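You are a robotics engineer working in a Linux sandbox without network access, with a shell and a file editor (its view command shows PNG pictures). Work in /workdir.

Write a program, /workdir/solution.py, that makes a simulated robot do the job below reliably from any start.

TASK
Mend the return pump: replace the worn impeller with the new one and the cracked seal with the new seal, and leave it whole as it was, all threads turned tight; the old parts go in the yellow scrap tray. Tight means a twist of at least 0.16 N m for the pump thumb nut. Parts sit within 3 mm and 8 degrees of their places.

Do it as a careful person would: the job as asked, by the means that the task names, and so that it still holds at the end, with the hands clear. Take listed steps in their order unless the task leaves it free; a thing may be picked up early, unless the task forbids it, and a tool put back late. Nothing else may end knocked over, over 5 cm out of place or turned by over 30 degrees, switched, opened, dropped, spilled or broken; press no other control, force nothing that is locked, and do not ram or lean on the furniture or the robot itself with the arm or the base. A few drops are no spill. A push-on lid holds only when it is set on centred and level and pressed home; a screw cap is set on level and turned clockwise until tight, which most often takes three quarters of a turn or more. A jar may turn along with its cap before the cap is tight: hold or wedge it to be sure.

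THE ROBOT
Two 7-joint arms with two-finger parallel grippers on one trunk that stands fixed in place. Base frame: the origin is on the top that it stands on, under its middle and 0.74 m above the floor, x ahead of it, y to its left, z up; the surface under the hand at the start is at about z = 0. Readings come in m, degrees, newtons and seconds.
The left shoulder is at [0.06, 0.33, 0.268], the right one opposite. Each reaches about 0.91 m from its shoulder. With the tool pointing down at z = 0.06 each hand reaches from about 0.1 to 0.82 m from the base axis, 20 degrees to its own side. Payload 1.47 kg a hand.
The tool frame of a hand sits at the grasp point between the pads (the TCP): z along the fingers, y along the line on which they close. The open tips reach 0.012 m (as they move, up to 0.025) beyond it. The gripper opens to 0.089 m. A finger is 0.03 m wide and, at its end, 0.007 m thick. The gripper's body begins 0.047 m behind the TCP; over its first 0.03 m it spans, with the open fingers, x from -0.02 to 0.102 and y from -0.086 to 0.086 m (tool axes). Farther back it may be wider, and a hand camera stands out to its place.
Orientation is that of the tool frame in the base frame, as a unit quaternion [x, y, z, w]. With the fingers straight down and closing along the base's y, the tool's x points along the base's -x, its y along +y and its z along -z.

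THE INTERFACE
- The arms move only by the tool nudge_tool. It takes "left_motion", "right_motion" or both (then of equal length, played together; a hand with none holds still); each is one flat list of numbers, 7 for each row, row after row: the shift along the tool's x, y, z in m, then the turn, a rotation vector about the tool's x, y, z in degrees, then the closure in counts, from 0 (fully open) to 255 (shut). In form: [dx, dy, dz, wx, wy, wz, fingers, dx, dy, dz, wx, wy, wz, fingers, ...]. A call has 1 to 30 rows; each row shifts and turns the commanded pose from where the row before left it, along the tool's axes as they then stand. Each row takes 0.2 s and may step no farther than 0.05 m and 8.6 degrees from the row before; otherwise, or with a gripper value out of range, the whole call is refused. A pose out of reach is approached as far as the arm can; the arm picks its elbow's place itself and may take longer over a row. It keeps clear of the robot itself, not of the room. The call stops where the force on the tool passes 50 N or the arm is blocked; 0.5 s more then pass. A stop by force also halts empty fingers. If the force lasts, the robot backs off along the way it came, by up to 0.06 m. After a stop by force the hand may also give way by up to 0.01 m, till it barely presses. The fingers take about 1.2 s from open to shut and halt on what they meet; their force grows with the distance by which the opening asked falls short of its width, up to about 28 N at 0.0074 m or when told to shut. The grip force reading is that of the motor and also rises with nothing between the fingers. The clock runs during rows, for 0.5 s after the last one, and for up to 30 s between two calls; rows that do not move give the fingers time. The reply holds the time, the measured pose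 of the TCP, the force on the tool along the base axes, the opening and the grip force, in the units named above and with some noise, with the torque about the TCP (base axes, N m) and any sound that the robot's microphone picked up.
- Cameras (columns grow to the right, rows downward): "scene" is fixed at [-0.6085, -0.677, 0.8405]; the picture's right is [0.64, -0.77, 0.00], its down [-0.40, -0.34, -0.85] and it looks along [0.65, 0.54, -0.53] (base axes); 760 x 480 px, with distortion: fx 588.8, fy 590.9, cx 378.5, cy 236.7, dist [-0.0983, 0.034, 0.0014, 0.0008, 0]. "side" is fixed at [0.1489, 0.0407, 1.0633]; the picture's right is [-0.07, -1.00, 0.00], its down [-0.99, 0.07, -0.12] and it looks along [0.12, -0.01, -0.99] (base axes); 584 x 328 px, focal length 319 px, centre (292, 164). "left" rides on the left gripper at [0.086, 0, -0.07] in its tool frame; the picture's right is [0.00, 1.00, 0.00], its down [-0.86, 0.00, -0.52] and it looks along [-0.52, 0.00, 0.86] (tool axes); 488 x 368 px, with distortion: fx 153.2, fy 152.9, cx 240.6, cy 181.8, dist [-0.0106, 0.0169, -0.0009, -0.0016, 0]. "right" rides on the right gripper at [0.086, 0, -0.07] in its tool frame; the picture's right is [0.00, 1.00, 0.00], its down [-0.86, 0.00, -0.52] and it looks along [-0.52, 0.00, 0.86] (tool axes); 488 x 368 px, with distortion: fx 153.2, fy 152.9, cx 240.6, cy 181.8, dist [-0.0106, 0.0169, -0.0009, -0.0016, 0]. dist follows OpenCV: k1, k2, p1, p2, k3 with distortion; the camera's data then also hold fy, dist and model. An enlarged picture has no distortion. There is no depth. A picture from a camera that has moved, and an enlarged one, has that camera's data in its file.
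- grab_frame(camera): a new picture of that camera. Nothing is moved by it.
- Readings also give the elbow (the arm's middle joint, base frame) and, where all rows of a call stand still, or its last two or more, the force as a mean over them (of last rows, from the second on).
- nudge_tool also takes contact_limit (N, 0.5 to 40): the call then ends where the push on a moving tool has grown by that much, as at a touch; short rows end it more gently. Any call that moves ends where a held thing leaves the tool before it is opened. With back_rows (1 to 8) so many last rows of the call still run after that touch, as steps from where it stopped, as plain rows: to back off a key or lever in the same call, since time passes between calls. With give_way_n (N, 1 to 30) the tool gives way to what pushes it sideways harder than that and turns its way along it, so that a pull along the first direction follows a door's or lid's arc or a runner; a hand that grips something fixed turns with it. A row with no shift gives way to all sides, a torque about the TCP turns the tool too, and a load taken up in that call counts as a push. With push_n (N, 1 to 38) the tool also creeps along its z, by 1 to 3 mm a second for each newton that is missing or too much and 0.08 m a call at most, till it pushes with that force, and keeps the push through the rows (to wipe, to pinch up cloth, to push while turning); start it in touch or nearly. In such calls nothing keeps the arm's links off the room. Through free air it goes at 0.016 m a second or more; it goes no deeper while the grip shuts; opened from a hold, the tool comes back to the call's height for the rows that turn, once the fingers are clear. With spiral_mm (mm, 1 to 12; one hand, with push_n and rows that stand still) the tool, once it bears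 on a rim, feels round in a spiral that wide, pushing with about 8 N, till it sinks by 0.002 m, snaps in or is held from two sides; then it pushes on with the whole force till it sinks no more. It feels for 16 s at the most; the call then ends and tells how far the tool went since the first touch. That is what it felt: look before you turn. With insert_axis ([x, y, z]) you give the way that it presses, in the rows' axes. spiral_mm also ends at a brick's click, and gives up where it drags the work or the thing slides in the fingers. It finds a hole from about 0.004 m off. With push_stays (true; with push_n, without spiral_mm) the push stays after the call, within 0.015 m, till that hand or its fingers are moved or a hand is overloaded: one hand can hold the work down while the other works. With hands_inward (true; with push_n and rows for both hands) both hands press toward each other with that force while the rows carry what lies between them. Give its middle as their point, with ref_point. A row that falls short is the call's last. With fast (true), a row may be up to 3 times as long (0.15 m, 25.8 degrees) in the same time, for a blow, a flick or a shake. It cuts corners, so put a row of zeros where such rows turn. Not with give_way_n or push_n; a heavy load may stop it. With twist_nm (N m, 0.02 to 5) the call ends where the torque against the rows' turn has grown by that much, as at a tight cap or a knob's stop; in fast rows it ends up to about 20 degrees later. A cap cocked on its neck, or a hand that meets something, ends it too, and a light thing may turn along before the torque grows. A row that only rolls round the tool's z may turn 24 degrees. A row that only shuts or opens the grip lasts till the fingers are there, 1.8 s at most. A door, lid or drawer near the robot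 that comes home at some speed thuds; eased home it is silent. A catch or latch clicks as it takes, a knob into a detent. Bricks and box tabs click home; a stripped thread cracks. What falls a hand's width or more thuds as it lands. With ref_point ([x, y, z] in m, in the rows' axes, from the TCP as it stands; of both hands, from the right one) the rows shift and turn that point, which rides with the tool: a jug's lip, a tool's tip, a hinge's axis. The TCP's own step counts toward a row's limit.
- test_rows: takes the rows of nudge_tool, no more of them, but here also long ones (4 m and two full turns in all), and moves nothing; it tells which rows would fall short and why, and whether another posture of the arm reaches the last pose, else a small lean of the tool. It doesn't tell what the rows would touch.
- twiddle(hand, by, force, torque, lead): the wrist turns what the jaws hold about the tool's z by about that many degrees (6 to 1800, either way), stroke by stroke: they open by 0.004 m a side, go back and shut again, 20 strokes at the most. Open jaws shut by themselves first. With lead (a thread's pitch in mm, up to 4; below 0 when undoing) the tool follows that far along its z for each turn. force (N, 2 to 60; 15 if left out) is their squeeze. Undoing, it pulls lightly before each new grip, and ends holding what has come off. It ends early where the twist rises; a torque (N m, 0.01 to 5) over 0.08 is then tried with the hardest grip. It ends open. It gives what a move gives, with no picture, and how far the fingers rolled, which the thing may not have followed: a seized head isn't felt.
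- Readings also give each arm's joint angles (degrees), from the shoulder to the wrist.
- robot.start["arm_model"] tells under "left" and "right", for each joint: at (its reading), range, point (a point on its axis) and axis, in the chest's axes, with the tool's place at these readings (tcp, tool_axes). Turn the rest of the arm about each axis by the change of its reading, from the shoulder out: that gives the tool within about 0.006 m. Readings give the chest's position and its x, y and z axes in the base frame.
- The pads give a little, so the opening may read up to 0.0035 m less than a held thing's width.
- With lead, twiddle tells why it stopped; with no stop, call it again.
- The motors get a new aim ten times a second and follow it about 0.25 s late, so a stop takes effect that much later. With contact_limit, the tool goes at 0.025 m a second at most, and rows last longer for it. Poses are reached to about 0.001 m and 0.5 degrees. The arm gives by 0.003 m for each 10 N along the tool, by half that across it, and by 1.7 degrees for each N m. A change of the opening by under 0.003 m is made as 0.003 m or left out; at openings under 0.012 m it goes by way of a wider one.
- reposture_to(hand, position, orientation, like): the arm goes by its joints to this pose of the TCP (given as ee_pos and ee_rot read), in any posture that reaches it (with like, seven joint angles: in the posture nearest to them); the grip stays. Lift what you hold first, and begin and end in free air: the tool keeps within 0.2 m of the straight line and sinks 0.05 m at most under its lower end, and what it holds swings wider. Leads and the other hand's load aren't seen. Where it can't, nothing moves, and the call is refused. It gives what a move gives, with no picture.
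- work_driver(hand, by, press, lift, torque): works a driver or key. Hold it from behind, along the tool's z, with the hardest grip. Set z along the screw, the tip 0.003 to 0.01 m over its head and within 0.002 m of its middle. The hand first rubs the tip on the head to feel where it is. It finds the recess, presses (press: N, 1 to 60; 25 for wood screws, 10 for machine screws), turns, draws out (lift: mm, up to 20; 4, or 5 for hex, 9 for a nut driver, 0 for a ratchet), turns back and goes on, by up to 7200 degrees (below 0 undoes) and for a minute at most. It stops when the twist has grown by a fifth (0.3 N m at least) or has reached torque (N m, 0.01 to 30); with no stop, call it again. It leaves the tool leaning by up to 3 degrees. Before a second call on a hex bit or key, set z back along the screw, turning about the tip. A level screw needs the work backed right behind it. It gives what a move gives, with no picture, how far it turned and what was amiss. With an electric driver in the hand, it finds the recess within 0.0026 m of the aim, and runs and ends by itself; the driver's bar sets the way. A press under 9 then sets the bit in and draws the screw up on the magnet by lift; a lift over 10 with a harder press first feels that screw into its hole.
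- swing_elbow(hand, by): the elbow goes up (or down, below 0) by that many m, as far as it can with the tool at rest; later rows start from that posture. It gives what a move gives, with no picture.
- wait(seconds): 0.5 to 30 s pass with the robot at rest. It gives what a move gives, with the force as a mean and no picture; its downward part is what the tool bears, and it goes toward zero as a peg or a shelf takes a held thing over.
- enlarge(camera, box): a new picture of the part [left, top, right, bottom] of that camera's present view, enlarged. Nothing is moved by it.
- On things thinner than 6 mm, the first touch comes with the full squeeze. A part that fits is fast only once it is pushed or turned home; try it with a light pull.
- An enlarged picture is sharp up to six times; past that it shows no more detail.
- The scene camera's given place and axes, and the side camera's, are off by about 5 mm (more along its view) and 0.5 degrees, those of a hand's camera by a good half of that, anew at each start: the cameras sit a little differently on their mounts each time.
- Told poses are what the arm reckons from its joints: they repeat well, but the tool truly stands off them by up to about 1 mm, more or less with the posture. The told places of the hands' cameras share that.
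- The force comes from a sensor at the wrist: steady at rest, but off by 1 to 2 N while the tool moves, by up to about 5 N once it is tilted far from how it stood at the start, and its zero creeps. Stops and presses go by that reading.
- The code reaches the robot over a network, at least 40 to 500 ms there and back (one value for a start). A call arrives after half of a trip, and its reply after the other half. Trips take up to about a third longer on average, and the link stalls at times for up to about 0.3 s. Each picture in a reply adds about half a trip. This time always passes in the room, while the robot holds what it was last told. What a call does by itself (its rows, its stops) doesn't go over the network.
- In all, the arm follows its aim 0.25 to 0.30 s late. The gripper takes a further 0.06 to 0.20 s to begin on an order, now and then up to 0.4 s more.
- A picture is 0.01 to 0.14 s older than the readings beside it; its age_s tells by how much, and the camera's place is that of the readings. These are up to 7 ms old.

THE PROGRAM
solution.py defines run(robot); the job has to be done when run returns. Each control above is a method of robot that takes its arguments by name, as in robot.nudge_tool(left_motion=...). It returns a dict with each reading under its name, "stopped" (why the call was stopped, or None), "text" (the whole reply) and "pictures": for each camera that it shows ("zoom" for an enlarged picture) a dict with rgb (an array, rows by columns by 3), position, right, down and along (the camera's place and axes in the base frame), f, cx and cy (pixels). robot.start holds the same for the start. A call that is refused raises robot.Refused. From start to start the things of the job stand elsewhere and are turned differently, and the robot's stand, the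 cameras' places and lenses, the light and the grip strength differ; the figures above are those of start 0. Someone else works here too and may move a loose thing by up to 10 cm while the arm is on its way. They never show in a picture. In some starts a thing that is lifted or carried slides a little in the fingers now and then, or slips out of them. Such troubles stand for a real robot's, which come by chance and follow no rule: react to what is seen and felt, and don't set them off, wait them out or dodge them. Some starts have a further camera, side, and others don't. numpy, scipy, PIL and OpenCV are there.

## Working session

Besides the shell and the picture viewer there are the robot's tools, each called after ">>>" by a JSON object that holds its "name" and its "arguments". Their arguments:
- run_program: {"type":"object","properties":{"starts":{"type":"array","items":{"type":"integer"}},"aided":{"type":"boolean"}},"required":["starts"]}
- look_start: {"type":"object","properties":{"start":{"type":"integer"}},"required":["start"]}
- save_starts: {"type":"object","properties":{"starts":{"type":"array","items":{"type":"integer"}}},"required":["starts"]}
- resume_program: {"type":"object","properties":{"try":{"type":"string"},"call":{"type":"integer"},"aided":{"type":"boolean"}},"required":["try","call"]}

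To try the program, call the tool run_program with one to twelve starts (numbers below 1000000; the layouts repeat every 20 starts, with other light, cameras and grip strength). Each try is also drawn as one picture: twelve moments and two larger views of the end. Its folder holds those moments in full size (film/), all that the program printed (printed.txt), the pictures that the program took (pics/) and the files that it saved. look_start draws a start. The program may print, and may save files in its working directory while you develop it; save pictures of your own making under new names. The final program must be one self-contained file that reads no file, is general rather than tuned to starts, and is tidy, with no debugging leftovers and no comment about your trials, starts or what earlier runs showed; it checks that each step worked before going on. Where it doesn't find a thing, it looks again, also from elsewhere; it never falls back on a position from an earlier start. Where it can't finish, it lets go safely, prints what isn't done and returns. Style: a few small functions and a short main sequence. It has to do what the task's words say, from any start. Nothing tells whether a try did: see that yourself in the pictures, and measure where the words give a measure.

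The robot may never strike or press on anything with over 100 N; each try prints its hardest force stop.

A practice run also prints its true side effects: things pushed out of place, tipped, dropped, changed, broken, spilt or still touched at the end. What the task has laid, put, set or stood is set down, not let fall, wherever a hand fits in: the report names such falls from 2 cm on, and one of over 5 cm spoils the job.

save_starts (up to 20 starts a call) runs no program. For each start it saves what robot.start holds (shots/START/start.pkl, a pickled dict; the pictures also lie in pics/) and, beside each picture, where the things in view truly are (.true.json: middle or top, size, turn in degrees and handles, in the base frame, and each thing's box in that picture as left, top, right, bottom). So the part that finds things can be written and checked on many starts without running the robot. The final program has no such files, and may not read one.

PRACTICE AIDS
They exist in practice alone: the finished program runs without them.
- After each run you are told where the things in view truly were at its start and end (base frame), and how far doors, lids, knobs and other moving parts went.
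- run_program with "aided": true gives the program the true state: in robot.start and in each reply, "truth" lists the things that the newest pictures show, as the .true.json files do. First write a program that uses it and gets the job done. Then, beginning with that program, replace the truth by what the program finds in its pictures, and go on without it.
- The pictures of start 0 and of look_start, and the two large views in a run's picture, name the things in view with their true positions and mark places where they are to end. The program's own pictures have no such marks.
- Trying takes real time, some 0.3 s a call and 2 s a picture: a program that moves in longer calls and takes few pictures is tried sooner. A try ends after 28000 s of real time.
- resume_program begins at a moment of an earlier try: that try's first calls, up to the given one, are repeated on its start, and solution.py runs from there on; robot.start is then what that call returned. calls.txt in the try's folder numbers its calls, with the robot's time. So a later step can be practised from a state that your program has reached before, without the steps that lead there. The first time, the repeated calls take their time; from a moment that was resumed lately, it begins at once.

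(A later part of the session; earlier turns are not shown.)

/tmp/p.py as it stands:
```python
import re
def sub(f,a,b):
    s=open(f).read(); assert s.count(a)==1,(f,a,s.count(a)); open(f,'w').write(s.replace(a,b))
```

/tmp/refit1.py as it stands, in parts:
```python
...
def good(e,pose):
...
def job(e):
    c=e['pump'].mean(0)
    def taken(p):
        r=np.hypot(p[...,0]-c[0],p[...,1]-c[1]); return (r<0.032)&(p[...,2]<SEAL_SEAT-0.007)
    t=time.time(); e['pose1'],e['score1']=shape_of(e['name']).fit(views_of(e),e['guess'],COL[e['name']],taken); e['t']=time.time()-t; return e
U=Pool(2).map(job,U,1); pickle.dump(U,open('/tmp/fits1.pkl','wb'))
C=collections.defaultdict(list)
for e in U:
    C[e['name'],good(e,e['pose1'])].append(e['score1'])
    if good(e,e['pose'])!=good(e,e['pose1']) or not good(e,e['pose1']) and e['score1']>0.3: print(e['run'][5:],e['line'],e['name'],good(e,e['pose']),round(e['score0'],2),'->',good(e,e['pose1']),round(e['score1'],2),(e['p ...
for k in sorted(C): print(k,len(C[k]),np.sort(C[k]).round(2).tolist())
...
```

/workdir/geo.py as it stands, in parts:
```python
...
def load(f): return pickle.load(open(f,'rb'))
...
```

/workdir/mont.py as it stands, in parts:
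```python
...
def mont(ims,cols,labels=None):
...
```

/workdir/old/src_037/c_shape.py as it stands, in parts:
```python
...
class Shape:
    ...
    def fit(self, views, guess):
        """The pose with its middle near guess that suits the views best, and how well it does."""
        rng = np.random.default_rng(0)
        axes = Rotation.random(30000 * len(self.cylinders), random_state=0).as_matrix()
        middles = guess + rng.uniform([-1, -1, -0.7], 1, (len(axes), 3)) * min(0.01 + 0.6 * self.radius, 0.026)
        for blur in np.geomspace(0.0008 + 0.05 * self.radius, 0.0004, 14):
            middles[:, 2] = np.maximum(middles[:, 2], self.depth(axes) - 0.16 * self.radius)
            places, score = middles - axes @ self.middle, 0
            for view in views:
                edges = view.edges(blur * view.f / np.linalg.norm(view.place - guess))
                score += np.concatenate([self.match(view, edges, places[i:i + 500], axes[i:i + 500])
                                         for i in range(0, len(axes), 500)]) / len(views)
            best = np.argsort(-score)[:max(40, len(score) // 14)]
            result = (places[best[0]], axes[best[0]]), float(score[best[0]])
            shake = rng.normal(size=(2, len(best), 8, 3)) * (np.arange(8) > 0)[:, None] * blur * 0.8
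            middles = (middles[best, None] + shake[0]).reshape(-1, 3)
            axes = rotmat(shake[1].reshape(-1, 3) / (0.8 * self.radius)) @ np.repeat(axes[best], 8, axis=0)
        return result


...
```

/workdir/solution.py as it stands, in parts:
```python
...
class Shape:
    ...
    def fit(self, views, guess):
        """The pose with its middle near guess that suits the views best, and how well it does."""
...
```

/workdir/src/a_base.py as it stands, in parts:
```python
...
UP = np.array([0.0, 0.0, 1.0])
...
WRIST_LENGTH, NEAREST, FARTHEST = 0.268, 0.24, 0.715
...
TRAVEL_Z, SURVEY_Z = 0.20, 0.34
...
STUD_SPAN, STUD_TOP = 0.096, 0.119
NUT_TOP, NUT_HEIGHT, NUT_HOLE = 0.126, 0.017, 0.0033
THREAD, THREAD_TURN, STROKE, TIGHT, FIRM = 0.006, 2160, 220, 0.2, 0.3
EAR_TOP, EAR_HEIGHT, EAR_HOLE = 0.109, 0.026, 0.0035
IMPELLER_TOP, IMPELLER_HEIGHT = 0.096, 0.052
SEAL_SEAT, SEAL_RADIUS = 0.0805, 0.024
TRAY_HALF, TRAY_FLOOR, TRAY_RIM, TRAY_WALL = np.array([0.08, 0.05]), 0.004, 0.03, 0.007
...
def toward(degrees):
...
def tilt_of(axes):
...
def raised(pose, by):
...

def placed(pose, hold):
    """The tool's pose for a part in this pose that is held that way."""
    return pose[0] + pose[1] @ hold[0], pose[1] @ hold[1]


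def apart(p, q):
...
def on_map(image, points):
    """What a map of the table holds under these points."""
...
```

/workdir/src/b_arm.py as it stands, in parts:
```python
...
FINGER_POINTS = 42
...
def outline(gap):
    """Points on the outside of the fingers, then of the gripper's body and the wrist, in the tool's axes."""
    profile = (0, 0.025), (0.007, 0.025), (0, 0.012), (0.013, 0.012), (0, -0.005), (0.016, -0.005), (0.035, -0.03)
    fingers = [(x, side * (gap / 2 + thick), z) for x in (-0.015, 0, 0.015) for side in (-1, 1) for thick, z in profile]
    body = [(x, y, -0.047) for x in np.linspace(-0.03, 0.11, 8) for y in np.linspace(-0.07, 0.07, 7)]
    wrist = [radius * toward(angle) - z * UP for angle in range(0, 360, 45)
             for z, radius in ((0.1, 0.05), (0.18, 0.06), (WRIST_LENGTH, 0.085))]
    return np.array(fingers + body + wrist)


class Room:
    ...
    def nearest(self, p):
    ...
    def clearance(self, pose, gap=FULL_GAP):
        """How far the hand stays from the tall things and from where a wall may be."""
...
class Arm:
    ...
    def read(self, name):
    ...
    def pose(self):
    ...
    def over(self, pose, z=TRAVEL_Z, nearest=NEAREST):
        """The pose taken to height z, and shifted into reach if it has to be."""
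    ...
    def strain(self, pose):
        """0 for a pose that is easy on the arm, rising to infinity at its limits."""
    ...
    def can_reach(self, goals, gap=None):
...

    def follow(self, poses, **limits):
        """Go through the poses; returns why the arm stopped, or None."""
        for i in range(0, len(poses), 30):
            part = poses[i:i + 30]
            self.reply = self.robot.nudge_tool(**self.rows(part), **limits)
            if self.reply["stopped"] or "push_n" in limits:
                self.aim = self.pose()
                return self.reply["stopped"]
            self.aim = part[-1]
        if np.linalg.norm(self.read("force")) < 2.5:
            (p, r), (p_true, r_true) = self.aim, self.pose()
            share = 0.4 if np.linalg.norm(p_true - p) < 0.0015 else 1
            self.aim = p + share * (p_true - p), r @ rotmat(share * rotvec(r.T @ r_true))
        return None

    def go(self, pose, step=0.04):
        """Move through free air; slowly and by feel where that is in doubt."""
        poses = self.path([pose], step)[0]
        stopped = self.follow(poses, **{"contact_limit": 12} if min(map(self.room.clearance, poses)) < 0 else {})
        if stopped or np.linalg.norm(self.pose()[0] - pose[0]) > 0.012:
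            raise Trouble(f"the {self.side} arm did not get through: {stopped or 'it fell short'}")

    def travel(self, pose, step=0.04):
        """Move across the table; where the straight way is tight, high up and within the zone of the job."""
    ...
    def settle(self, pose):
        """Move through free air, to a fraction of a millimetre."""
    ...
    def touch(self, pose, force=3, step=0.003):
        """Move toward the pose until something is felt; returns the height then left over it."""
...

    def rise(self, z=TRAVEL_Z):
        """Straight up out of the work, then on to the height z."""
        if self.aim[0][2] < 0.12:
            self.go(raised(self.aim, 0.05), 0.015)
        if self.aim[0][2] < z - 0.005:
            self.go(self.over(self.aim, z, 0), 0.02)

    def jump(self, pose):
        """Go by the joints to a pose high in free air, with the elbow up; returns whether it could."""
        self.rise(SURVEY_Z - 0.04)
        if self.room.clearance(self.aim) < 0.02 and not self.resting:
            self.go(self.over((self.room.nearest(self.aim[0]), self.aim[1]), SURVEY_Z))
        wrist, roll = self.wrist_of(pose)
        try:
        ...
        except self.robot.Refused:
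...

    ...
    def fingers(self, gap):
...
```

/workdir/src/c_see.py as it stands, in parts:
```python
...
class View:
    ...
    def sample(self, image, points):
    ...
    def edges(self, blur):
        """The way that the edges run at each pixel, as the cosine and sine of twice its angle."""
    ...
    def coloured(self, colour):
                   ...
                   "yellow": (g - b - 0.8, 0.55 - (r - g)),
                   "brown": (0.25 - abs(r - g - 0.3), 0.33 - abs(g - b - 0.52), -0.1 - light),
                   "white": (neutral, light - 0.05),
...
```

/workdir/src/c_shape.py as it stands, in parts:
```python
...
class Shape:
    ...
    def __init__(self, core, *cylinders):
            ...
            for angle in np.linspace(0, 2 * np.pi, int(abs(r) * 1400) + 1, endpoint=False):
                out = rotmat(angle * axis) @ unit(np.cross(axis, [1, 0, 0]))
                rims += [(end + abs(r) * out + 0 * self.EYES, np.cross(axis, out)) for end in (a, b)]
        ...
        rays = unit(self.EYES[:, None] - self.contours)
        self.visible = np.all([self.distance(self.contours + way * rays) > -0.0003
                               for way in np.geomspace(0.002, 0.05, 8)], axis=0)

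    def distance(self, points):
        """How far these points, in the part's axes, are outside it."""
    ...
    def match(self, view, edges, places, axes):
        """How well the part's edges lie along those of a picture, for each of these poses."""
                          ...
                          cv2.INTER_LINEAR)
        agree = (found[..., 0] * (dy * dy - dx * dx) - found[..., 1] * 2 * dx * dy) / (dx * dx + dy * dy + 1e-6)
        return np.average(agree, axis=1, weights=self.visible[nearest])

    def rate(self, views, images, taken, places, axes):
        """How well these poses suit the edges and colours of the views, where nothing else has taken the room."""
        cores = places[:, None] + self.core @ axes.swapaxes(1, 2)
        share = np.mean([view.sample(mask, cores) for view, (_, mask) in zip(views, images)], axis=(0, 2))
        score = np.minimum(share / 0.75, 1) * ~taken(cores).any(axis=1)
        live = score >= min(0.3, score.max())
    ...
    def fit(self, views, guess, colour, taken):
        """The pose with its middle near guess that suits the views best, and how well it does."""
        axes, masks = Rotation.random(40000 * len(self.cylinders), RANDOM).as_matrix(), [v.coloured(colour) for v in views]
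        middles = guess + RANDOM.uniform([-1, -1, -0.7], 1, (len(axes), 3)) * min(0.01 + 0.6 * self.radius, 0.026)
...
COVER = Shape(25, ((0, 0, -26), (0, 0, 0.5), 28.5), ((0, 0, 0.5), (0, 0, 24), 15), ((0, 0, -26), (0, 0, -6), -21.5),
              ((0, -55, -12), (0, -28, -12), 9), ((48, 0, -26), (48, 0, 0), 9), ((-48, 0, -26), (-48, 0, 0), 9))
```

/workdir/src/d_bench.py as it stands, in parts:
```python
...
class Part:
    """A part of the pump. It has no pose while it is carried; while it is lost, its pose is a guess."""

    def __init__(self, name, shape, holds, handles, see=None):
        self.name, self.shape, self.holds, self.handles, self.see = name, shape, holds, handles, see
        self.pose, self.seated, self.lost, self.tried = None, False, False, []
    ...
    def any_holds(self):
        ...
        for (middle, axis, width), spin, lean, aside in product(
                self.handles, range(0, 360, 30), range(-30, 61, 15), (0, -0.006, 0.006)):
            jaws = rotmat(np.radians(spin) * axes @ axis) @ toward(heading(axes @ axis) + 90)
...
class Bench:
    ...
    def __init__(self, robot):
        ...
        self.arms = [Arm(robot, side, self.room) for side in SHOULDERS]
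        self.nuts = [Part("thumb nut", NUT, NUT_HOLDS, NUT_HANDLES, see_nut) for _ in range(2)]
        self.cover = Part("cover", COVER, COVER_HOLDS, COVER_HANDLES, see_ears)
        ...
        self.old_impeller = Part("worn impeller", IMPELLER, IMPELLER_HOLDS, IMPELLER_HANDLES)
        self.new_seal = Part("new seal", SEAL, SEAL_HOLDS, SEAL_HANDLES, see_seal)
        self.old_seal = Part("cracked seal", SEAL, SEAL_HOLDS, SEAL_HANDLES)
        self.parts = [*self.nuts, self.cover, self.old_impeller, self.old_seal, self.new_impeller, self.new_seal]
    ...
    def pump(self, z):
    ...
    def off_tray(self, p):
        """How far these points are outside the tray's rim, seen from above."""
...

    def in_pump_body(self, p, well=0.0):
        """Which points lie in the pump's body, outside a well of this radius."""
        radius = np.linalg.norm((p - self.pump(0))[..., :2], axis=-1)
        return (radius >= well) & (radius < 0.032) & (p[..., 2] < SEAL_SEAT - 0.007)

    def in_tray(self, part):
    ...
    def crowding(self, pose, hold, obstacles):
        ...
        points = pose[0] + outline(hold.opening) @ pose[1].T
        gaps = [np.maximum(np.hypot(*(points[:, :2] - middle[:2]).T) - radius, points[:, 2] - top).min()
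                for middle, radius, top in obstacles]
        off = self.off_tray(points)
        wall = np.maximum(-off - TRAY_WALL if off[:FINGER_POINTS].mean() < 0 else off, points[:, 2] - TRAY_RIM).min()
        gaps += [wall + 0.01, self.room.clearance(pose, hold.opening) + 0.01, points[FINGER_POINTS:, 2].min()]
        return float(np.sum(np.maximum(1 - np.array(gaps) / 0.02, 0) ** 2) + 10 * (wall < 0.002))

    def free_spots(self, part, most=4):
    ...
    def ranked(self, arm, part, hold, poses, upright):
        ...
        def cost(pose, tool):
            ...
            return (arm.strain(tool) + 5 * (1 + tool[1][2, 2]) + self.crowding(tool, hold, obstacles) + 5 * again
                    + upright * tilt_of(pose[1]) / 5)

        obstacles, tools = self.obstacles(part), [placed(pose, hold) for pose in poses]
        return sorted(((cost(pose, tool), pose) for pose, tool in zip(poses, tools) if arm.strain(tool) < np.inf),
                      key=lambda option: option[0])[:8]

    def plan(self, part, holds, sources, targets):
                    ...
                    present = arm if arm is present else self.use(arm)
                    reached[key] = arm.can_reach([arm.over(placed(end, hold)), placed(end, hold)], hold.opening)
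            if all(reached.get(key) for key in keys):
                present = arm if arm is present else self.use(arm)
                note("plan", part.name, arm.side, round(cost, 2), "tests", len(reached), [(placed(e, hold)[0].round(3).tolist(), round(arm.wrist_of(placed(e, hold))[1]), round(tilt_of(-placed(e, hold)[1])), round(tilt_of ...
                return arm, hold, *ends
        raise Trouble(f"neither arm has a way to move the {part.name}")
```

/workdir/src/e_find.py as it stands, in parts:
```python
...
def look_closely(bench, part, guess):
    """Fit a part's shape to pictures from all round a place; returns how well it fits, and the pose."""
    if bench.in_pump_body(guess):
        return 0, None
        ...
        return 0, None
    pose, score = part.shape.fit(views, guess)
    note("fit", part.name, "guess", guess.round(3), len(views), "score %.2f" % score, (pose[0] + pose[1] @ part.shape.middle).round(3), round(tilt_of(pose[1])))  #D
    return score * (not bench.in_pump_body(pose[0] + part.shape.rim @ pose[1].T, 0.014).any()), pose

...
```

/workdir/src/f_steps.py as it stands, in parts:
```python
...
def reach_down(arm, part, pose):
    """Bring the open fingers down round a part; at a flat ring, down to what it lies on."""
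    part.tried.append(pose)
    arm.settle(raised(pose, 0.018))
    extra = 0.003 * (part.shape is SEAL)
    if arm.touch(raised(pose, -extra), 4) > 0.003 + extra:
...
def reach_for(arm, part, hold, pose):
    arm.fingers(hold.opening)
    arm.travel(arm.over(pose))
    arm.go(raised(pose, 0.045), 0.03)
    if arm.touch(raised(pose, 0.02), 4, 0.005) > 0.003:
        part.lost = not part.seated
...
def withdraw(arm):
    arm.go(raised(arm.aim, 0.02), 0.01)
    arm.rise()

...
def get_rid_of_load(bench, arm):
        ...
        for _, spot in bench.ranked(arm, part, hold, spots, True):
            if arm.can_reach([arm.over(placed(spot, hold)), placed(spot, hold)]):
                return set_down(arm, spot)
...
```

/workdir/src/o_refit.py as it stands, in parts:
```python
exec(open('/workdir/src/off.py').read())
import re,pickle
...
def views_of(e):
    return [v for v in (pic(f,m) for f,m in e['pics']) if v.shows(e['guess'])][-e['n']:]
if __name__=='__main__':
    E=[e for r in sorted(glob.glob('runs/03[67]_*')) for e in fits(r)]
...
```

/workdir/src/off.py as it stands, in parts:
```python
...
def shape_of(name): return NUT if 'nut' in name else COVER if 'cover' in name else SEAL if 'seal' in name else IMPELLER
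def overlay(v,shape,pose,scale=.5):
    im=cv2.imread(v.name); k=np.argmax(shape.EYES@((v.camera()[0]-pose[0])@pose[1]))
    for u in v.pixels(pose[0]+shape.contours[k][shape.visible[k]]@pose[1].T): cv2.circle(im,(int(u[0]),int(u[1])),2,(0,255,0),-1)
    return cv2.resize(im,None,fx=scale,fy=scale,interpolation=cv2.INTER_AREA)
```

```bash
cd /workdir; sed -i 's/unit(np.cross(axis, \[1, 0, 0\]))/unit(np.cross(axis, [1, 0.1, 0]))/' src/c_shape.py
export OMP_NUM_THREADS=1 OPENBLAS_NUM_THREADS=1; time timeout 570 python3 /tmp/refit1.py "'impeller' in e['name'] and np.linalg.norm(e['guess']-e['true'][0])<0.05"
```

```text
036_start11 338 worn impeller False 0.38 -> True 0.41 [0.214 0.292 0.03 ] 1 ([0.216, 0.292, 0.03], '0')
036_start11 370 worn impeller True 0.42 -> False 0.36 [0.212 0.309 0.014] 79 ([0.216, 0.292, 0.03], '0')
036_start11 390 worn impeller False 0.28 -> True 0.38 [0.216 0.291 0.028] 4 ([0.216, 0.292, 0.03], '0')
036_start16 349 worn impeller False 0.44 -> True 0.5 [0.265 0.298 0.03 ] 1 ([0.265, 0.297, 0.03], '0')
036_start16 374 worn impeller False 0.41 -> True 0.45 [0.265 0.298 0.029] 2 ([0.265, 0.297, 0.03], '0')
036_start19 334 worn impeller False 0.46 -> False 0.38 [0.291 0.317 0.014] 84 ([0.27, 0.307, 0.03], '0')
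036_start19 360 worn impeller False 0.44 -> False 0.37 [0.286 0.309 0.015] 91 ([0.27, 0.307, 0.03], '0')
036_start19 373 worn impeller False 0.29 -> True 0.44 [0.269 0.305 0.031] 2 ([0.27, 0.307, 0.03], '0')
036_start2 341 worn impeller True 0.44 -> False 0.49 [0.201 0.328 0.021] 70 ([0.212, 0.318, 0.03], '0')
036_start3 344 worn impeller True 0.4 -> False 0.35 [0.42  0.381 0.015] 91 ([0.406, 0.368, 0.03], '0')
036_start6 369 worn impeller True 0.38 -> False 0.33 [0.281 0.255 0.014] 87 ([0.267, 0.236, 0.03], '0')
036_start6 382 worn impeller False 0.37 -> True 0.47 [0.266 0.237 0.031] 0 ([0.267, 0.236, 0.03], '0')
037_start100 432 worn impeller False 0.39 -> False 0.39 [0.181 0.247 0.022] 91 ([0.163, 0.225, 0.03], '0')
037_start100 466 worn impeller True 0.43 -> False 0.44 [0.154 0.236 0.018] 59 ([0.163, 0.225, 0.03], '0')
037_start100 486 worn impeller False 0.36 -> True 0.49 [0.163 0.225 0.031] 1 ([0.163, 0.225, 0.03], '0')
037_start100 743 new impeller False 0.28 -> True 0.4 [ 0.305 -0.152  0.028] 7 ([0.306, -0.153, 0.026], '0')
037_start100 756 new impeller False 0.26 -> True 0.59 [ 0.307 -0.154  0.027] 2 ([0.306, -0.153, 0.026], '0')
037_start102 708 new impeller False 0.73 -> False 0.46 [0.301 0.052 0.025] 179 ([0.305, 0.064, 0.031], '158')
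037_start102 1038 new impeller False 0.26 -> True 0.46 [0.307 0.068 0.025] 4 ([0.306, 0.069, 0.026], '0')
037_start104 438 worn impeller True 0.42 -> False 0.42 [0.204 0.367 0.025] 71 ([0.207, 0.358, 0.03], '0')
037_start104 472 worn impeller True 0.43 -> False 0.4 [0.203 0.367 0.024] 70 ([0.207, 0.358, 0.03], '0')
037_start105 427 worn impeller False 0.44 -> True 0.36 [0.175 0.124 0.092] 72 ([0.175, 0.124, 0.092], '73')
037_start106 518 worn impeller False 0.35 -> False 0.45 [0.241 0.231 0.013] 75 ([0.268, 0.186, 0.02], '76')
037_start106 546 worn impeller True 0.51 -> False 0.43 [0.253 0.203 0.021] 76 ([0.268, 0.186, 0.02], '76')
037_start109 797 new impeller False 0.29 -> True 0.15 [ 0.129 -0.031  0.015] 74 ([0.135, -0.045, 0.016], '76')
037_start109 927 new impeller False 0.34 -> True 0.55 [ 0.23  -0.039  0.027] 2 ([0.229, -0.04, 0.026], '0')
037_start116 624 worn impeller False 0.36 -> True 0.47 [0.269 0.306 0.03 ] 1 ([0.267, 0.306, 0.03], '0')
037_start116 650 worn impeller False 0.33 -> True 0.48 [0.269 0.306 0.031] 2 ([0.267, 0.306, 0.03], '0')
037_start117 383 worn impeller True 0.54 -> False 0.42 [0.253 0.278 0.013] 80 ([0.23, 0.303, 0.02], '76')
('new impeller', False) 2 [0.29, 0.46]
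('new impeller', True) 32 [0.15, 0.37, 0.37, 0.38, 0.4, 0.4, 0.42, 0.42, 0.42, 0.43, 0.44, 0.45, 0.46, 0.46, 0.5, 0.52, 0.53, 0.53, 0.53, 0.54, 0.54, 0.54, 0.55, 0.55, 0.56, 0.56, 0.56, 0.56, 0.57, 0.57, 0.59, 0.59]
('worn impeller', np.False_) 14 [0.29, 0.33, 0.35, 0.36, 0.37, 0.38, 0.39, 0.4, 0.42, 0.42, 0.43, 0.44, 0.45, 0.49]
('worn impeller', True) 17 [0.36, 0.37, 0.38, 0.41, 0.44, 0.45, 0.47, 0.47, 0.47, 0.47, 0.48, 0.49, 0.49, 0.49, 0.49, 0.5, 0.52]
9.08201403251061
real	4m57.941s
user	9m27.943s
sys	0m12.654s
```

```bash
cd /workdir; cat > /tmp/e3.py <<'EOF'
exec(open('/tmp/p.py').read())
sub('src/c_shape.py','''        agree = (found[..., 0] * (dy * dy - dx * dx) - found[..., 1] * 2 * dx * dy) / (dx * dx + dy * dy + 1e-6)
        return np.average(agree, axis=1, weights=self.visible[nearest])
''','''        weights = self.weights[nearest]
        wanted = np.array([dy * dy - dx * dx, -2 * dx * dy]) / (dx * dx + dy * dy + 1e-6)
        wanted -= (wanted * weights).sum(axis=2, keepdims=True)
        return np.einsum("hpk,khp,hp->h", found, wanted, weights)
''')
sub('src/c_shape.py','''        self.visible = np.all([self.distance(self.contours + way * rays) > -0.0003
                               for way in np.geomspace(0.002, 0.05, 8)], axis=0)
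''','''        visible = np.all([self.distance(self.contours + way * rays) > -0.0003 for way in np.geomspace(0.002, 0.05, 8)], axis=0)
        self.weights = np.float32(visible / visible.sum(axis=1, keepdims=True))
''')
sub('src/c_see.py','0.33 - abs(g - b - 0.52)','0.25 - abs(g - b - 0.47)')
sub('src/off.py','shape.visible[k]','shape.weights[k]>0')
EOF
python3 /tmp/e3.py
export OMP_NUM_THREADS=1 OPENBLAS_NUM_THREADS=1; time timeout 570 python3 /tmp/refit1.py "'impeller' in e['name'] and np.linalg.norm(e['guess']-e['true'][0])<0.05"
```

```text
036_start11 338 worn impeller False 0.38 -> True 0.4 [0.215 0.292 0.03 ] 2 ([0.216, 0.292, 0.03], '0')
036_start11 390 worn impeller False 0.28 -> True 0.33 [0.218 0.291 0.027] 7 ([0.216, 0.292, 0.03], '0')
036_start16 349 worn impeller False 0.44 -> True 0.5 [0.265 0.298 0.031] 1 ([0.265, 0.297, 0.03], '0')
036_start16 374 worn impeller False 0.41 -> True 0.49 [0.265 0.298 0.03 ] 1 ([0.265, 0.297, 0.03], '0')
036_start19 334 worn impeller False 0.46 -> True 0.51 [0.269 0.306 0.03 ] 1 ([0.27, 0.307, 0.03], '0')
036_start19 360 worn impeller False 0.44 -> True 0.51 [0.269 0.307 0.031] 2 ([0.27, 0.307, 0.03], '0')
036_start19 373 worn impeller False 0.29 -> True 0.41 [0.27  0.304 0.028] 6 ([0.27, 0.307, 0.03], '0')
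036_start3 382 worn impeller False 0.3 -> True 0.46 [0.406 0.368 0.031] 1 ([0.406, 0.368, 0.03], '0')
036_start6 382 worn impeller False 0.37 -> True 0.47 [0.266 0.237 0.029] 1 ([0.267, 0.236, 0.03], '0')
037_start100 432 worn impeller False 0.39 -> True 0.39 [0.164 0.226 0.031] 1 ([0.163, 0.225, 0.03], '0')
037_start100 486 worn impeller False 0.36 -> True 0.5 [0.163 0.225 0.031] 0 ([0.163, 0.225, 0.03], '0')
037_start100 743 new impeller False 0.28 -> True 0.46 [ 0.305 -0.153  0.026] 6 ([0.306, -0.153, 0.026], '0')
037_start100 756 new impeller False 0.26 -> True 0.39 [ 0.308 -0.157  0.025] 10 ([0.306, -0.153, 0.026], '0')
037_start102 708 new impeller False 0.73 -> False 0.42 [0.301 0.052 0.025] 180 ([0.305, 0.064, 0.031], '158')
037_start102 1038 new impeller False 0.26 -> True 0.55 [0.306 0.069 0.026] 1 ([0.306, 0.069, 0.026], '0')
037_start102 1051 new impeller False 0.25 -> True 0.35 [0.303 0.067 0.024] 9 ([0.306, 0.069, 0.026], '0')
037_start105 427 worn impeller False 0.44 -> True 0.35 [0.175 0.124 0.092] 72 ([0.175, 0.124, 0.092], '73')
037_start109 797 new impeller False 0.29 -> True 0.3 [ 0.136 -0.046  0.016] 73 ([0.135, -0.045, 0.016], '76')
037_start109 927 new impeller False 0.34 -> True 0.54 [ 0.23  -0.039  0.026] 1 ([0.229, -0.04, 0.026], '0')
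037_start116 624 worn impeller False 0.36 -> True 0.49 [0.269 0.306 0.031] 2 ([0.267, 0.306, 0.03], '0')
037_start116 650 worn impeller False 0.33 -> True 0.5 [0.269 0.305 0.031] 1 ([0.267, 0.306, 0.03], '0')
('new impeller', False) 1 [0.42]
('new impeller', True) 33 [0.3, 0.32, 0.34, 0.35, 0.36, 0.37, 0.37, 0.37, 0.38, 0.39, 0.39, 0.4, 0.41, 0.45, 0.46, 0.51, 0.53, 0.53, 0.54, 0.54, 0.54, 0.54, 0.54, 0.54, 0.54, 0.55, 0.55, 0.55, 0.56, 0.56, 0.56, 0.57, 0.58]
('worn impeller', np.False_) 1 [0.2]
('worn impeller', True) 30 [0.32, 0.33, 0.34, 0.35, 0.35, 0.39, 0.4, 0.41, 0.42, 0.43, 0.46, 0.46, 0.47, 0.48, 0.48, 0.49, 0.49, 0.49, 0.49, 0.49, 0.49, 0.49, 0.49, 0.5, 0.5, 0.5, 0.51, 0.51, 0.51, 0.52]
8.638419818878173
real	4m43.618s
user	9m3.921s
sys	0m11.482s
```

```bash
cd /workdir; cat > /tmp/e4.py <<'EOF'
exec(open('/tmp/p.py').read())
sub('src/c_shape.py','''              ((0, -55, -12), (0, -28, -12), 9), ((48, 0, -26), (48, 0, 0), 9), ((-48, 0, -26), (-48, 0, 0), 9))''',
'''              ((0, -55, -12), (0, -28, -12), 9), *[((x, 0, -26), (x, 0, 0), r) for x in (48, -48) for r in (9, -3.5)])''')
sub('src/c_shape.py','40000 * len(self.cylinders)','30000 * len(self.cylinders)')
EOF
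python3 /tmp/e4.py
export OMP_NUM_THREADS=1 OPENBLAS_NUM_THREADS=1; time python3 /tmp/refit1.py "not('impeller' in e['name'] and np.linalg.norm(e['guess']-e['true'][0])<0.05)" > /tmp/refit.out 2>&1; cat /tmp/refit.out
```

```text
Still running in the background as job /tmp/bash_jobs.1000/4d16ceb8c4b6 (pid 10126).
```

```bash
cd /workdir; cat > /tmp/e5.py <<'EOF'
exec(open('/tmp/p.py').read())
A,B,D,E,F='src/a_base.py','src/b_arm.py','src/d_bench.py','src/e_find.py','src/f_steps.py'
sub(A,'''def placed(pose, hold):''','''def drawn_back(pose, by=None):
    """The pose drawn back along the fingers; unless told how far, until they are clear of a part."""
    return pose[0] - pose[1][:, 2] * (by or 0.045 + 0.04 * np.hypot(*pose[1][:2, 2])), pose[1]


def placed(pose, hold):''')
sub(A,'NUT_TOP, NUT_HEIGHT, NUT_HOLE = 0.126, 0.017, 0.0033','NUT_TOP, NUT_HOLE = 0.126, 0.0033')
sub(A,'EAR_TOP, EAR_HEIGHT, EAR_HOLE = 0.109, 0.026, 0.0035','EAR_TOP, EAR_HOLE = 0.109, 0.0035')
sub(B,'''    wrist = [radius * toward(angle) - z * UP for angle in range(0, 360, 45)
             for z, radius in ((0.1, 0.05), (0.18, 0.06), (WRIST_LENGTH, 0.085))]''',
'''    wrist = [radius * toward(angle) - z * UP for angle in range(0, 360, 30)
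             for z, radius in ((0.1, 0.05), (0.14, 0.05), (0.18, 0.06), (0.22, 0.07), (WRIST_LENGTH, 0.085))]''')
sub(B,'''    def go(self, pose, step=0.04):
        """Move through free air; slowly and by feel where that is in doubt."""''','''    def go(self, pose, step=0.04, slack=0.012):
        """Move through free air, to within slack of the pose; slowly and by feel where the way is in doubt."""''')
sub(B,'- pose[0]) > 0.012:','- pose[0]) > slack:')
sub(B,'''    def rise(self, z=TRAVEL_Z):
        """Straight up out of the work, then on to the height z."""
        if self.aim[0][2] < 0.12:
            self.go(raised(self.aim, 0.05), 0.015)
        if self.aim[0][2] < z - 0.005:
            self.go(self.over(self.aim, z, 0), 0.02)
''','''    def rise(self, z=TRAVEL_Z, slack=0.012):
        """Back out of the work along the fingers, then up to the height z."""
        if self.aim[0][2] < 0.12:
            self.go(drawn_back(self.aim), 0.012, np.inf)
        if self.aim[0][2] < z - 0.005:
            self.go(self.over(self.aim, z, 0), 0.02, slack)
''')
sub(B,'''        self.rise(SURVEY_Z - 0.04)
        if self.room.clearance(self.aim) < 0.02 and not self.resting:
            self.go(self.over((self.room.nearest(self.aim[0]), self.aim[1]), SURVEY_Z))
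''','''        self.rise(SURVEY_Z - 0.04, np.inf)
        if self.room.clearance(self.aim) < 0.02 and not self.resting:
            self.go(self.over((self.room.nearest(self.aim[0]), self.aim[1]), SURVEY_Z), slack=np.inf)
''')
# bench
sub(D,'def __init__(self, name, shape, holds, handles, see=None):\n        self.name, self.shape, self.holds, self.handles, self.see = name, shape, holds, handles, see',
 'def __init__(self, name, colour, shape, holds, handles, see=None):\n        self.name, self.colour, self.shape, self.holds, self.handles, self.see = name, colour, shape, holds, handles, see')
for n,c in (('thumb nut','white'),('cover','black'),('new impeller','blue'),('worn impeller','brown'),('new seal','red'),('cracked seal','grey')):
    sub(D,f'Part("{n}", ',f'Part("{n}", "{c}", ')
sub(D,'range(-30, 61, 15), (0, -0.006, 0.006)','range(-30, 46, 15), (0, -0.006, 0.006)')
sub(D,'''    def in_pump_body(self, p, well=0.0):
        """Which points lie in the pump's body, outside a well of this radius."""
        radius = np.linalg.norm((p - self.pump(0))[..., :2], axis=-1)
        return (radius >= well) & (radius < 0.032) & (p[..., 2] < SEAL_SEAT - 0.007)
''','''    def in_pump_body(self, p):
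        return (np.linalg.norm((p - self.pump(0))[..., :2], axis=-1) < 0.032) & (p[..., 2] < SEAL_SEAT - 0.007)
''')
sub(D,'''        gaps = [np.maximum(np.hypot(*(points[:, :2] - middle[:2]).T) - radius, points[:, 2] - top).min()
                for middle, radius, top in obstacles]
        off = self.off_tray(points)
        wall = np.maximum(-off - TRAY_WALL if off[:FINGER_POINTS].mean() < 0 else off, points[:, 2] - TRAY_RIM).min()
        gaps += [wall + 0.01, self.room.clearance(pose, hold.opening) + 0.01, points[FINGER_POINTS:, 2].min()]
        return float(np.sum(np.maximum(1 - np.array(gaps) / 0.02, 0) ** 2) + 10 * (wall < 0.002))
''','''        fingers, off = points[:FINGER_POINTS], self.off_tray(points)
        things = np.array([np.maximum(np.hypot(*(points[:, :2] - middle[:2]).T) - radius, points[:, 2] - top)
                           for middle, radius, top in obstacles])
        wall = np.maximum(-off - TRAY_WALL if off[:FINGER_POINTS].mean() < 0 else off, points[:, 2] - TRAY_RIM).min()
        gaps = np.r_[things.min(axis=1), wall + 0.01, self.room.clearance(pose, hold.opening) + 0.01, points[FINGER_POINTS:, 2].min()]
        cluttered = np.mean((on_map(self.survey.space, fingers) == 0) & (fingers[:, 2] < TRAY_RIM))
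        rammed = things[:, FINGER_POINTS:].min() < -0.008
        return np.inf if rammed else float(np.sum(np.maximum(1 - gaps / 0.02, 0) ** 2) + 10 * (wall < 0.002) + 3 * cluttered)
''')
sub(D,'''                    + upright * tilt_of(pose[1]) / 5)
''','''                    + upright * (tilt_of(pose[1]) / 8 + 6 * (tilt_of(pose[1]) > 3)))
''')
sub(D,'''        return sorted(((cost(pose, tool), pose) for pose, tool in zip(poses, tools) if arm.strain(tool) < np.inf),
                      key=lambda option: option[0])[:8]
''','''        options = [(cost(pose, tool), pose) for pose, tool in zip(poses, tools) if arm.strain(tool) < np.inf]
        return sorted((option for option in options if option[0] < np.inf), key=lambda option: option[0])[:8]
''')
sub(D,'''                    reached[key] = arm.can_reach([arm.over(placed(end, hold)), placed(end, hold)], hold.opening)
''','''                    reached[key] = arm.can_come_to(placed(end, hold), hold.opening)
''')
sub(D,'''                return arm, hold, *ends
        raise''','''                part.tried.append(placed(ends[0], hold))
                return arm, hold, *ends
        part.lost = not part.seated
        raise''')
sub(B,'''    def follow(self, poses''','''    def can_come_to(self, pose, gap=None):
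        return self.can_reach([self.over(drawn_back(pose)), drawn_back(pose), pose], gap)

    def follow(self, poses''')
sub(F,'if arm.can_reach([arm.over(placed(spot, hold)), placed(spot, hold)]):','if arm.can_come_to(placed(spot, hold)):')
sub(F,'''    part.tried.append(pose)
    arm.settle(raised(pose, 0.018))
''','''    arm.settle(drawn_back(pose, 0.018))
''')
sub(F,'''    arm.travel(arm.over(pose))
    arm.go(raised(pose, 0.045), 0.03)
    if arm.touch(raised(pose, 0.02), 4, 0.005) > 0.003:''','''    arm.travel(arm.over(drawn_back(pose)))
    arm.go(drawn_back(pose), 0.03)
    if arm.touch(drawn_back(pose, 0.02), 4, 0.005) > 0.003:''')
sub(F,'''    arm.go(raised(arm.aim, 0.02), 0.01)
    arm.rise()''','''    arm.go(drawn_back(arm.aim, 0.02), 0.01)
    arm.rise()''')
sub(E,'pose, score = part.shape.fit(views, guess)','pose, score = part.shape.fit(views, guess, part.colour, bench.in_pump_body)')
sub(E,'return score * (not bench.in_pump_body(pose[0] + part.shape.rim @ pose[1].T, 0.014).any()), pose','return score, pose')
EOF
python3 /tmp/e5.py; sleep 200; cat /tmp/refit.out
```

```text
036_start17 612 cover False 0.31 -> True 0.35 [ 0.644 -0.193  0.018] 136 ([0.642, -0.192, 0.019], '136')
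036_start17 685 cover False 0.47 -> True 0.51 [ 0.654 -0.187  0.018] 136 ([0.652, -0.187, 0.019], '136')
036_start17 719 cover False 0.44 -> True 0.48 [ 0.673 -0.171  0.018] 136 ([0.672, -0.17, 0.019], '136')
037_start100 367 cover False 0.35 -> False 0.31 [ 0.224 -0.034  0.069] 168 ([0.379, -0.044, 0.025], '0')
037_start101 982 thumb nut True 0.54 -> False 0.31 [0.467 0.27  0.011] 38 ([0.467, 0.271, 0.012], '90')
037_start103 300 cover True 0.3 -> False 0.33 [0.353 0.028 0.022] 2 ([0.349, 0.006, 0.025], '0')
037_start104 200 thumb nut True 0.49 -> False 0.29 [0.22  0.172 0.009] 22 ([0.22, 0.169, 0.012], '90')
037_start106 332 thumb nut True 0.47 -> False 0.31 [0.295 0.081 0.01 ] 41 ([0.291, 0.077, 0.012], '90')
037_start108 333 cover False 0.29 -> True 0.19 [ 0.332 -0.136  0.021] 116 ([0.332, -0.124, 0.034], '121')
037_start108 444 cover False 0.29 -> True 0.19 [ 0.336 -0.133  0.035] 112 ([0.33, -0.121, 0.035], '121')
037_start108 649 cover False 0.3 -> True 0.13 [ 0.337 -0.139  0.039] 124 ([0.332, -0.124, 0.035], '121')
037_start108 742 cover False 0.32 -> True 0.21 [ 0.343 -0.127  0.023] 123 ([0.333, -0.125, 0.035], '121')
037_start109 381 cover False 0.32 -> True 0.27 [0.264 0.125 0.022] 118 ([0.271, 0.13, 0.034], '121')
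('cover', np.False_) 20 [0.14, 0.14, 0.14, 0.15, 0.16, 0.16, 0.17, 0.17, 0.18, 0.19, 0.2, 0.2, 0.2, 0.21, 0.21, 0.21, 0.29, 0.3, 0.31, 0.33]
('cover', True) 38 [0.13, 0.19, 0.19, 0.21, 0.24, 0.27, 0.29, 0.3, 0.35, 0.39, 0.39, 0.4, 0.4, 0.4, 0.41, 0.42, 0.42, 0.42, 0.43, 0.44, 0.45, 0.45, 0.48, 0.48, 0.49, 0.49, 0.49, 0.51, 0.51, 0.52, 0.53, 0.53, 0.54, 0.56, 0.56, 0.56, 0.57, 0.59]
('cracked seal', np.False_) 1 [0.07]
('cracked seal', True) 4 [0.7, 0.87, 0.89, 0.9]
('new impeller', np.False_) 5 [0.0, 0.0, -0.0, 0.0, 0.01]
('new seal', np.False_) 4 [0.0, 0.0, 0.03, 0.04]
('new seal', True) 9 [0.82, 0.83, 0.83, 0.9, 0.93, 0.94, 0.95, 0.95, 0.96]
('thumb nut', np.False_) 12 [0.04, 0.06, 0.07, 0.07, 0.07, 0.08, 0.09, 0.14, 0.15, 0.29, 0.31, 0.31]
('thumb nut', True) 14 [0.28, 0.39, 0.63, 0.66, 0.67, 0.67, 0.68, 0.68, 0.69, 0.69, 0.7, 0.72, 0.72, 0.73]
('worn impeller', np.False_) 19 [0.0, 0.01, 0.01, 0.01, 0.03, 0.05, 0.06, 0.07, 0.07, 0.07, 0.1, 0.12, 0.13, 0.13, 0.14, 0.15, 0.18, 0.18, 0.2]
10.213817335310436
```

```bash
cd /workdir; cat > /tmp/diag.py <<'EOF'
exec(open('/workdir/src/o_refit.py').read().split("if __name__")[0])
U=pickle.load(open('/tmp/fits1.pkl','rb'))
COL={'thumb nut':'white','cover':'black','new impeller':'blue','worn impeller':'brown','new seal':'red','cracked seal':'grey'}
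ims=[]
for e in U:
    if f"{e['run'][-3:]}:{e['line']}" in sys.argv[1:]:
        S=shape_of(e['name']); V=views_of(e)
        for k in ('pose','pose1'):
            p,ax=e[k]
            sh=[v.sample(v.coloured(COL[e['name']]),(p+S.core@ax.T)[None]).mean() for v in V]
            m=[S.match(v,v.edges(0.0004*v.f/np.linalg.norm(v.place-p)),p[None],ax[None])[0] for v in V]
            print(e['run'][-3:],e['line'],k,round(e['score0' if k=='pose' else 'score1'],2),np.round(sh,2),np.round(m,2),e['guess'])
        for v in V:
            ims.append(overlay(v,S,e['pose'],.5))
        for v in V:
            ims.append(overlay(v,S,e['pose1'],.5))
cv2.imwrite('/workdir/v/a.png',mont(ims,6))
EOF
python3 /tmp/diag.py 101:982 104:200 106:332 103:300 100:367 108:333
```

```text
100 367 pose 0.35 [0.74 0.86 0.68] [0.31 0.34 0.33] [ 0.211 -0.03   0.114]
100 367 pose1 0.31 [0.97 0.69 0.79] [0.33 0.38 0.22] [ 0.211 -0.03   0.114]
101 982 pose 0.54 [0.98 0.93 1.  ] [0.36 0.26 0.21] [0.462 0.268 0.02 ]
101 982 pose1 0.31 [0.71 0.82 0.92] [0.37 0.27 0.29] [0.462 0.268 0.02 ]
103 300 pose 0.3 [0.97 0.82 1.  ] [0.34 0.3  0.24] [0.378 0.069 0.025]
103 300 pose1 0.33 [0.96 0.77 1.  ] [0.4  0.34 0.26] [0.378 0.069 0.025]
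104 200 pose 0.49 [1.   0.64 1.  ] [0.19 0.4  0.24] [0.222 0.172 0.008]
104 200 pose1 0.29 [0.98 0.58 0.83] [0.3  0.35 0.21] [0.222 0.172 0.008]
106 332 pose 0.47 [1.   0.75 1.  ] [0.31 0.31 0.22] [0.294 0.08  0.008]
106 332 pose1 0.31 [1.   0.62 0.87] [0.34 0.32 0.27] [0.294 0.08  0.008]
108 333 pose 0.29 [0.52 0.2  0.33] [0.19 0.1  0.14] [ 0.306 -0.18   0.008]
108 333 pose1 0.19 [1. 1. 1.] [0.15 0.25 0.16] [ 0.306 -0.18   0.008]
```

View /workdir/v/a.png

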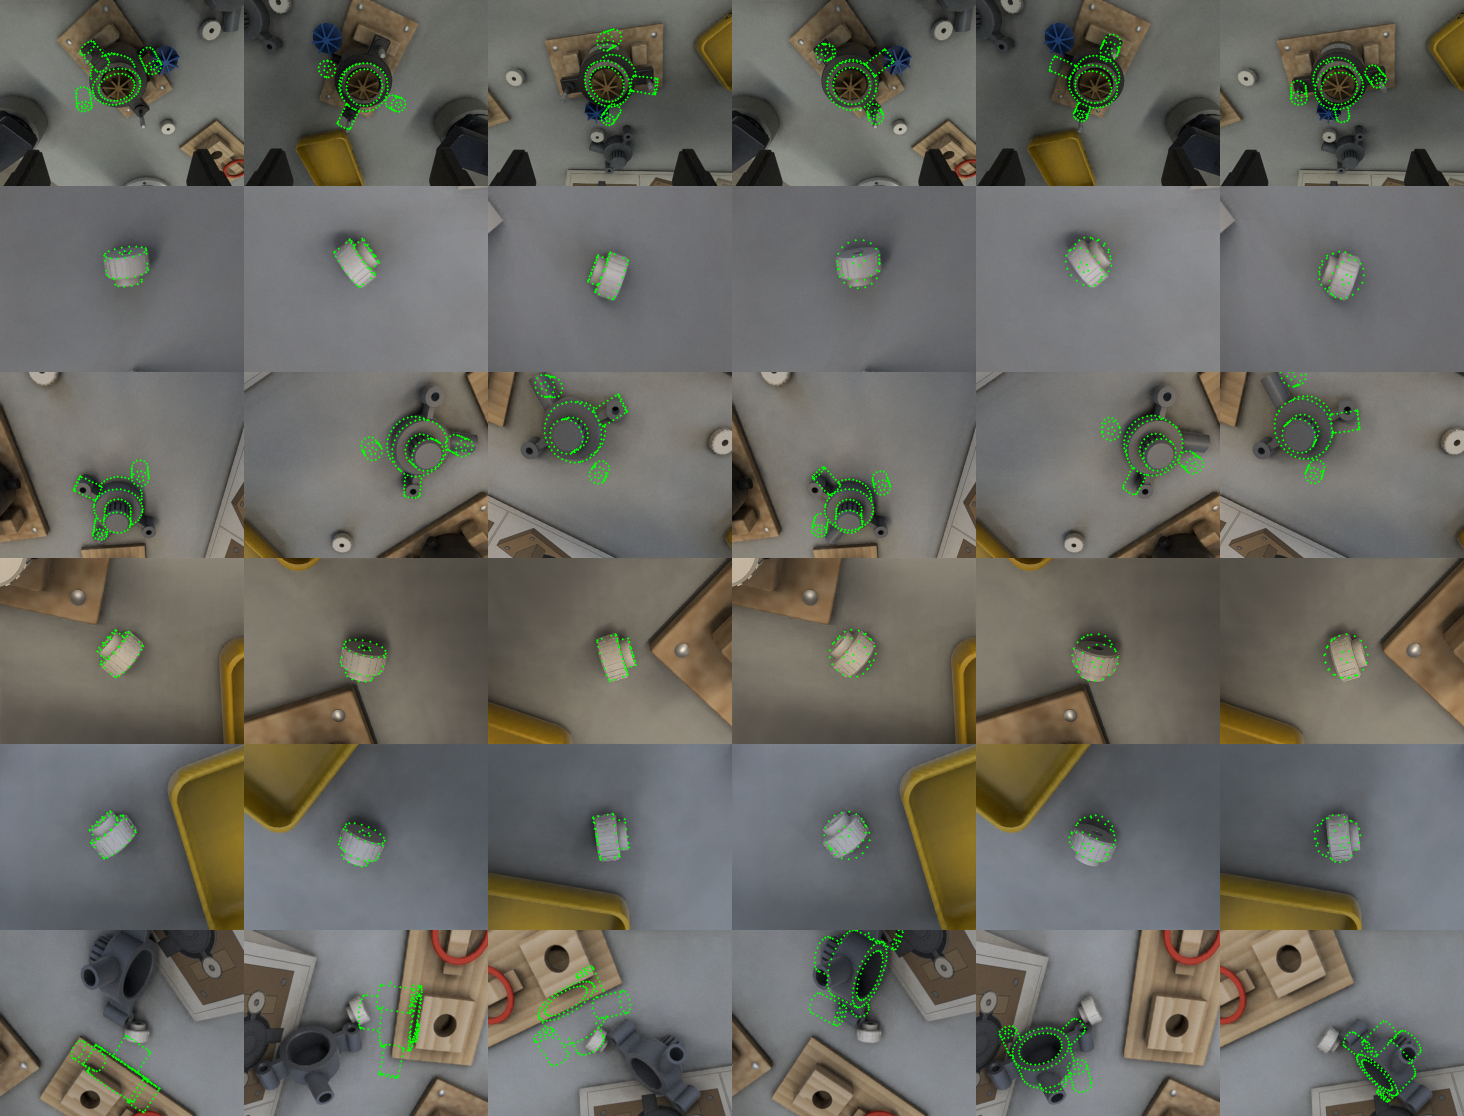

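```bash
cd /workdir; cat > /tmp/e6.py <<'EOF'
exec(open('/tmp/p.py').read())
A,B,C,D,E,F='src/a_base.py','src/b_arm.py','src/c_shape.py','src/d_bench.py','src/e_find.py','src/f_steps.py'
sub(C,'wanted -= (wanted * weights).sum(axis=2, keepdims=True)','wanted -= 0.5 * (wanted * weights).sum(axis=2, keepdims=True)')
sub(C,'''        cores = places[:, None] + self.core @ axes.swapaxes(1, 2)
''','''        cores, rims = (places[:, None] + points @ axes.swapaxes(1, 2) for points in (self.core, self.rim[::5]))
''')
sub(C,'~taken(cores).any(axis=1)','~taken(rims).any(axis=1)')
sub(D,'''    def in_pump_body(self, p):
        return (np.linalg.norm((p - self.pump(0))[..., :2], axis=-1) < 0.032) & (p[..., 2] < SEAL_SEAT - 0.007)
''','''    def in_pump_body(self, p, well=0.014):
        """Which points lie in the pump's body, outside a well of this radius."""
        radius = np.linalg.norm((p - self.pump(0))[..., :2], axis=-1)
        return (radius >= well) & (radius < 0.032) & (p[..., 2] < SEAL_SEAT - 0.007)
''')
sub(E,'if bench.in_pump_body(guess):','if bench.in_pump_body(guess, 0):')
sub('/tmp/refit1.py','return (r<0.032)&','return (r>0.014)&(r<0.032)&')
sub('/tmp/refit1.py',"e['t']=time.time()-t; return e","""e['t']=time.time()-t
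    S=shape_of(e['name']); m=e['pose1'][0]+e['pose1'][1]@S.middle
    if e['score1']>0.15 and apart(m,e['guess'])>0.015:
        p,s=S.fit(views_of(e),m,COL[e['name']],taken)
        if s>e['score1']: e['pose1'],e['score1']=p,s
    return e""")
sub('/tmp/refit1.py',"if good(e,e['pose'])!=good(e,e['pose1']) or not good(e,e['pose1']) and e['score1']>0.3:","if good(e,e['pose'])>good(e,e['pose1']) or (e['score1']>0.27 if not good(e,e['pose1']) else e['score1']<0.36):")
EOF
python3 /tmp/e6.py
export OMP_NUM_THREADS=1 OPENBLAS_NUM_THREADS=1; time python3 /tmp/refit1.py > /tmp/refit.out 2>&1; cat /tmp/refit.out
```

```text
Still running in the background as job /tmp/bash_jobs.1000/c8c9a3f1b97e (pid 10195).
```

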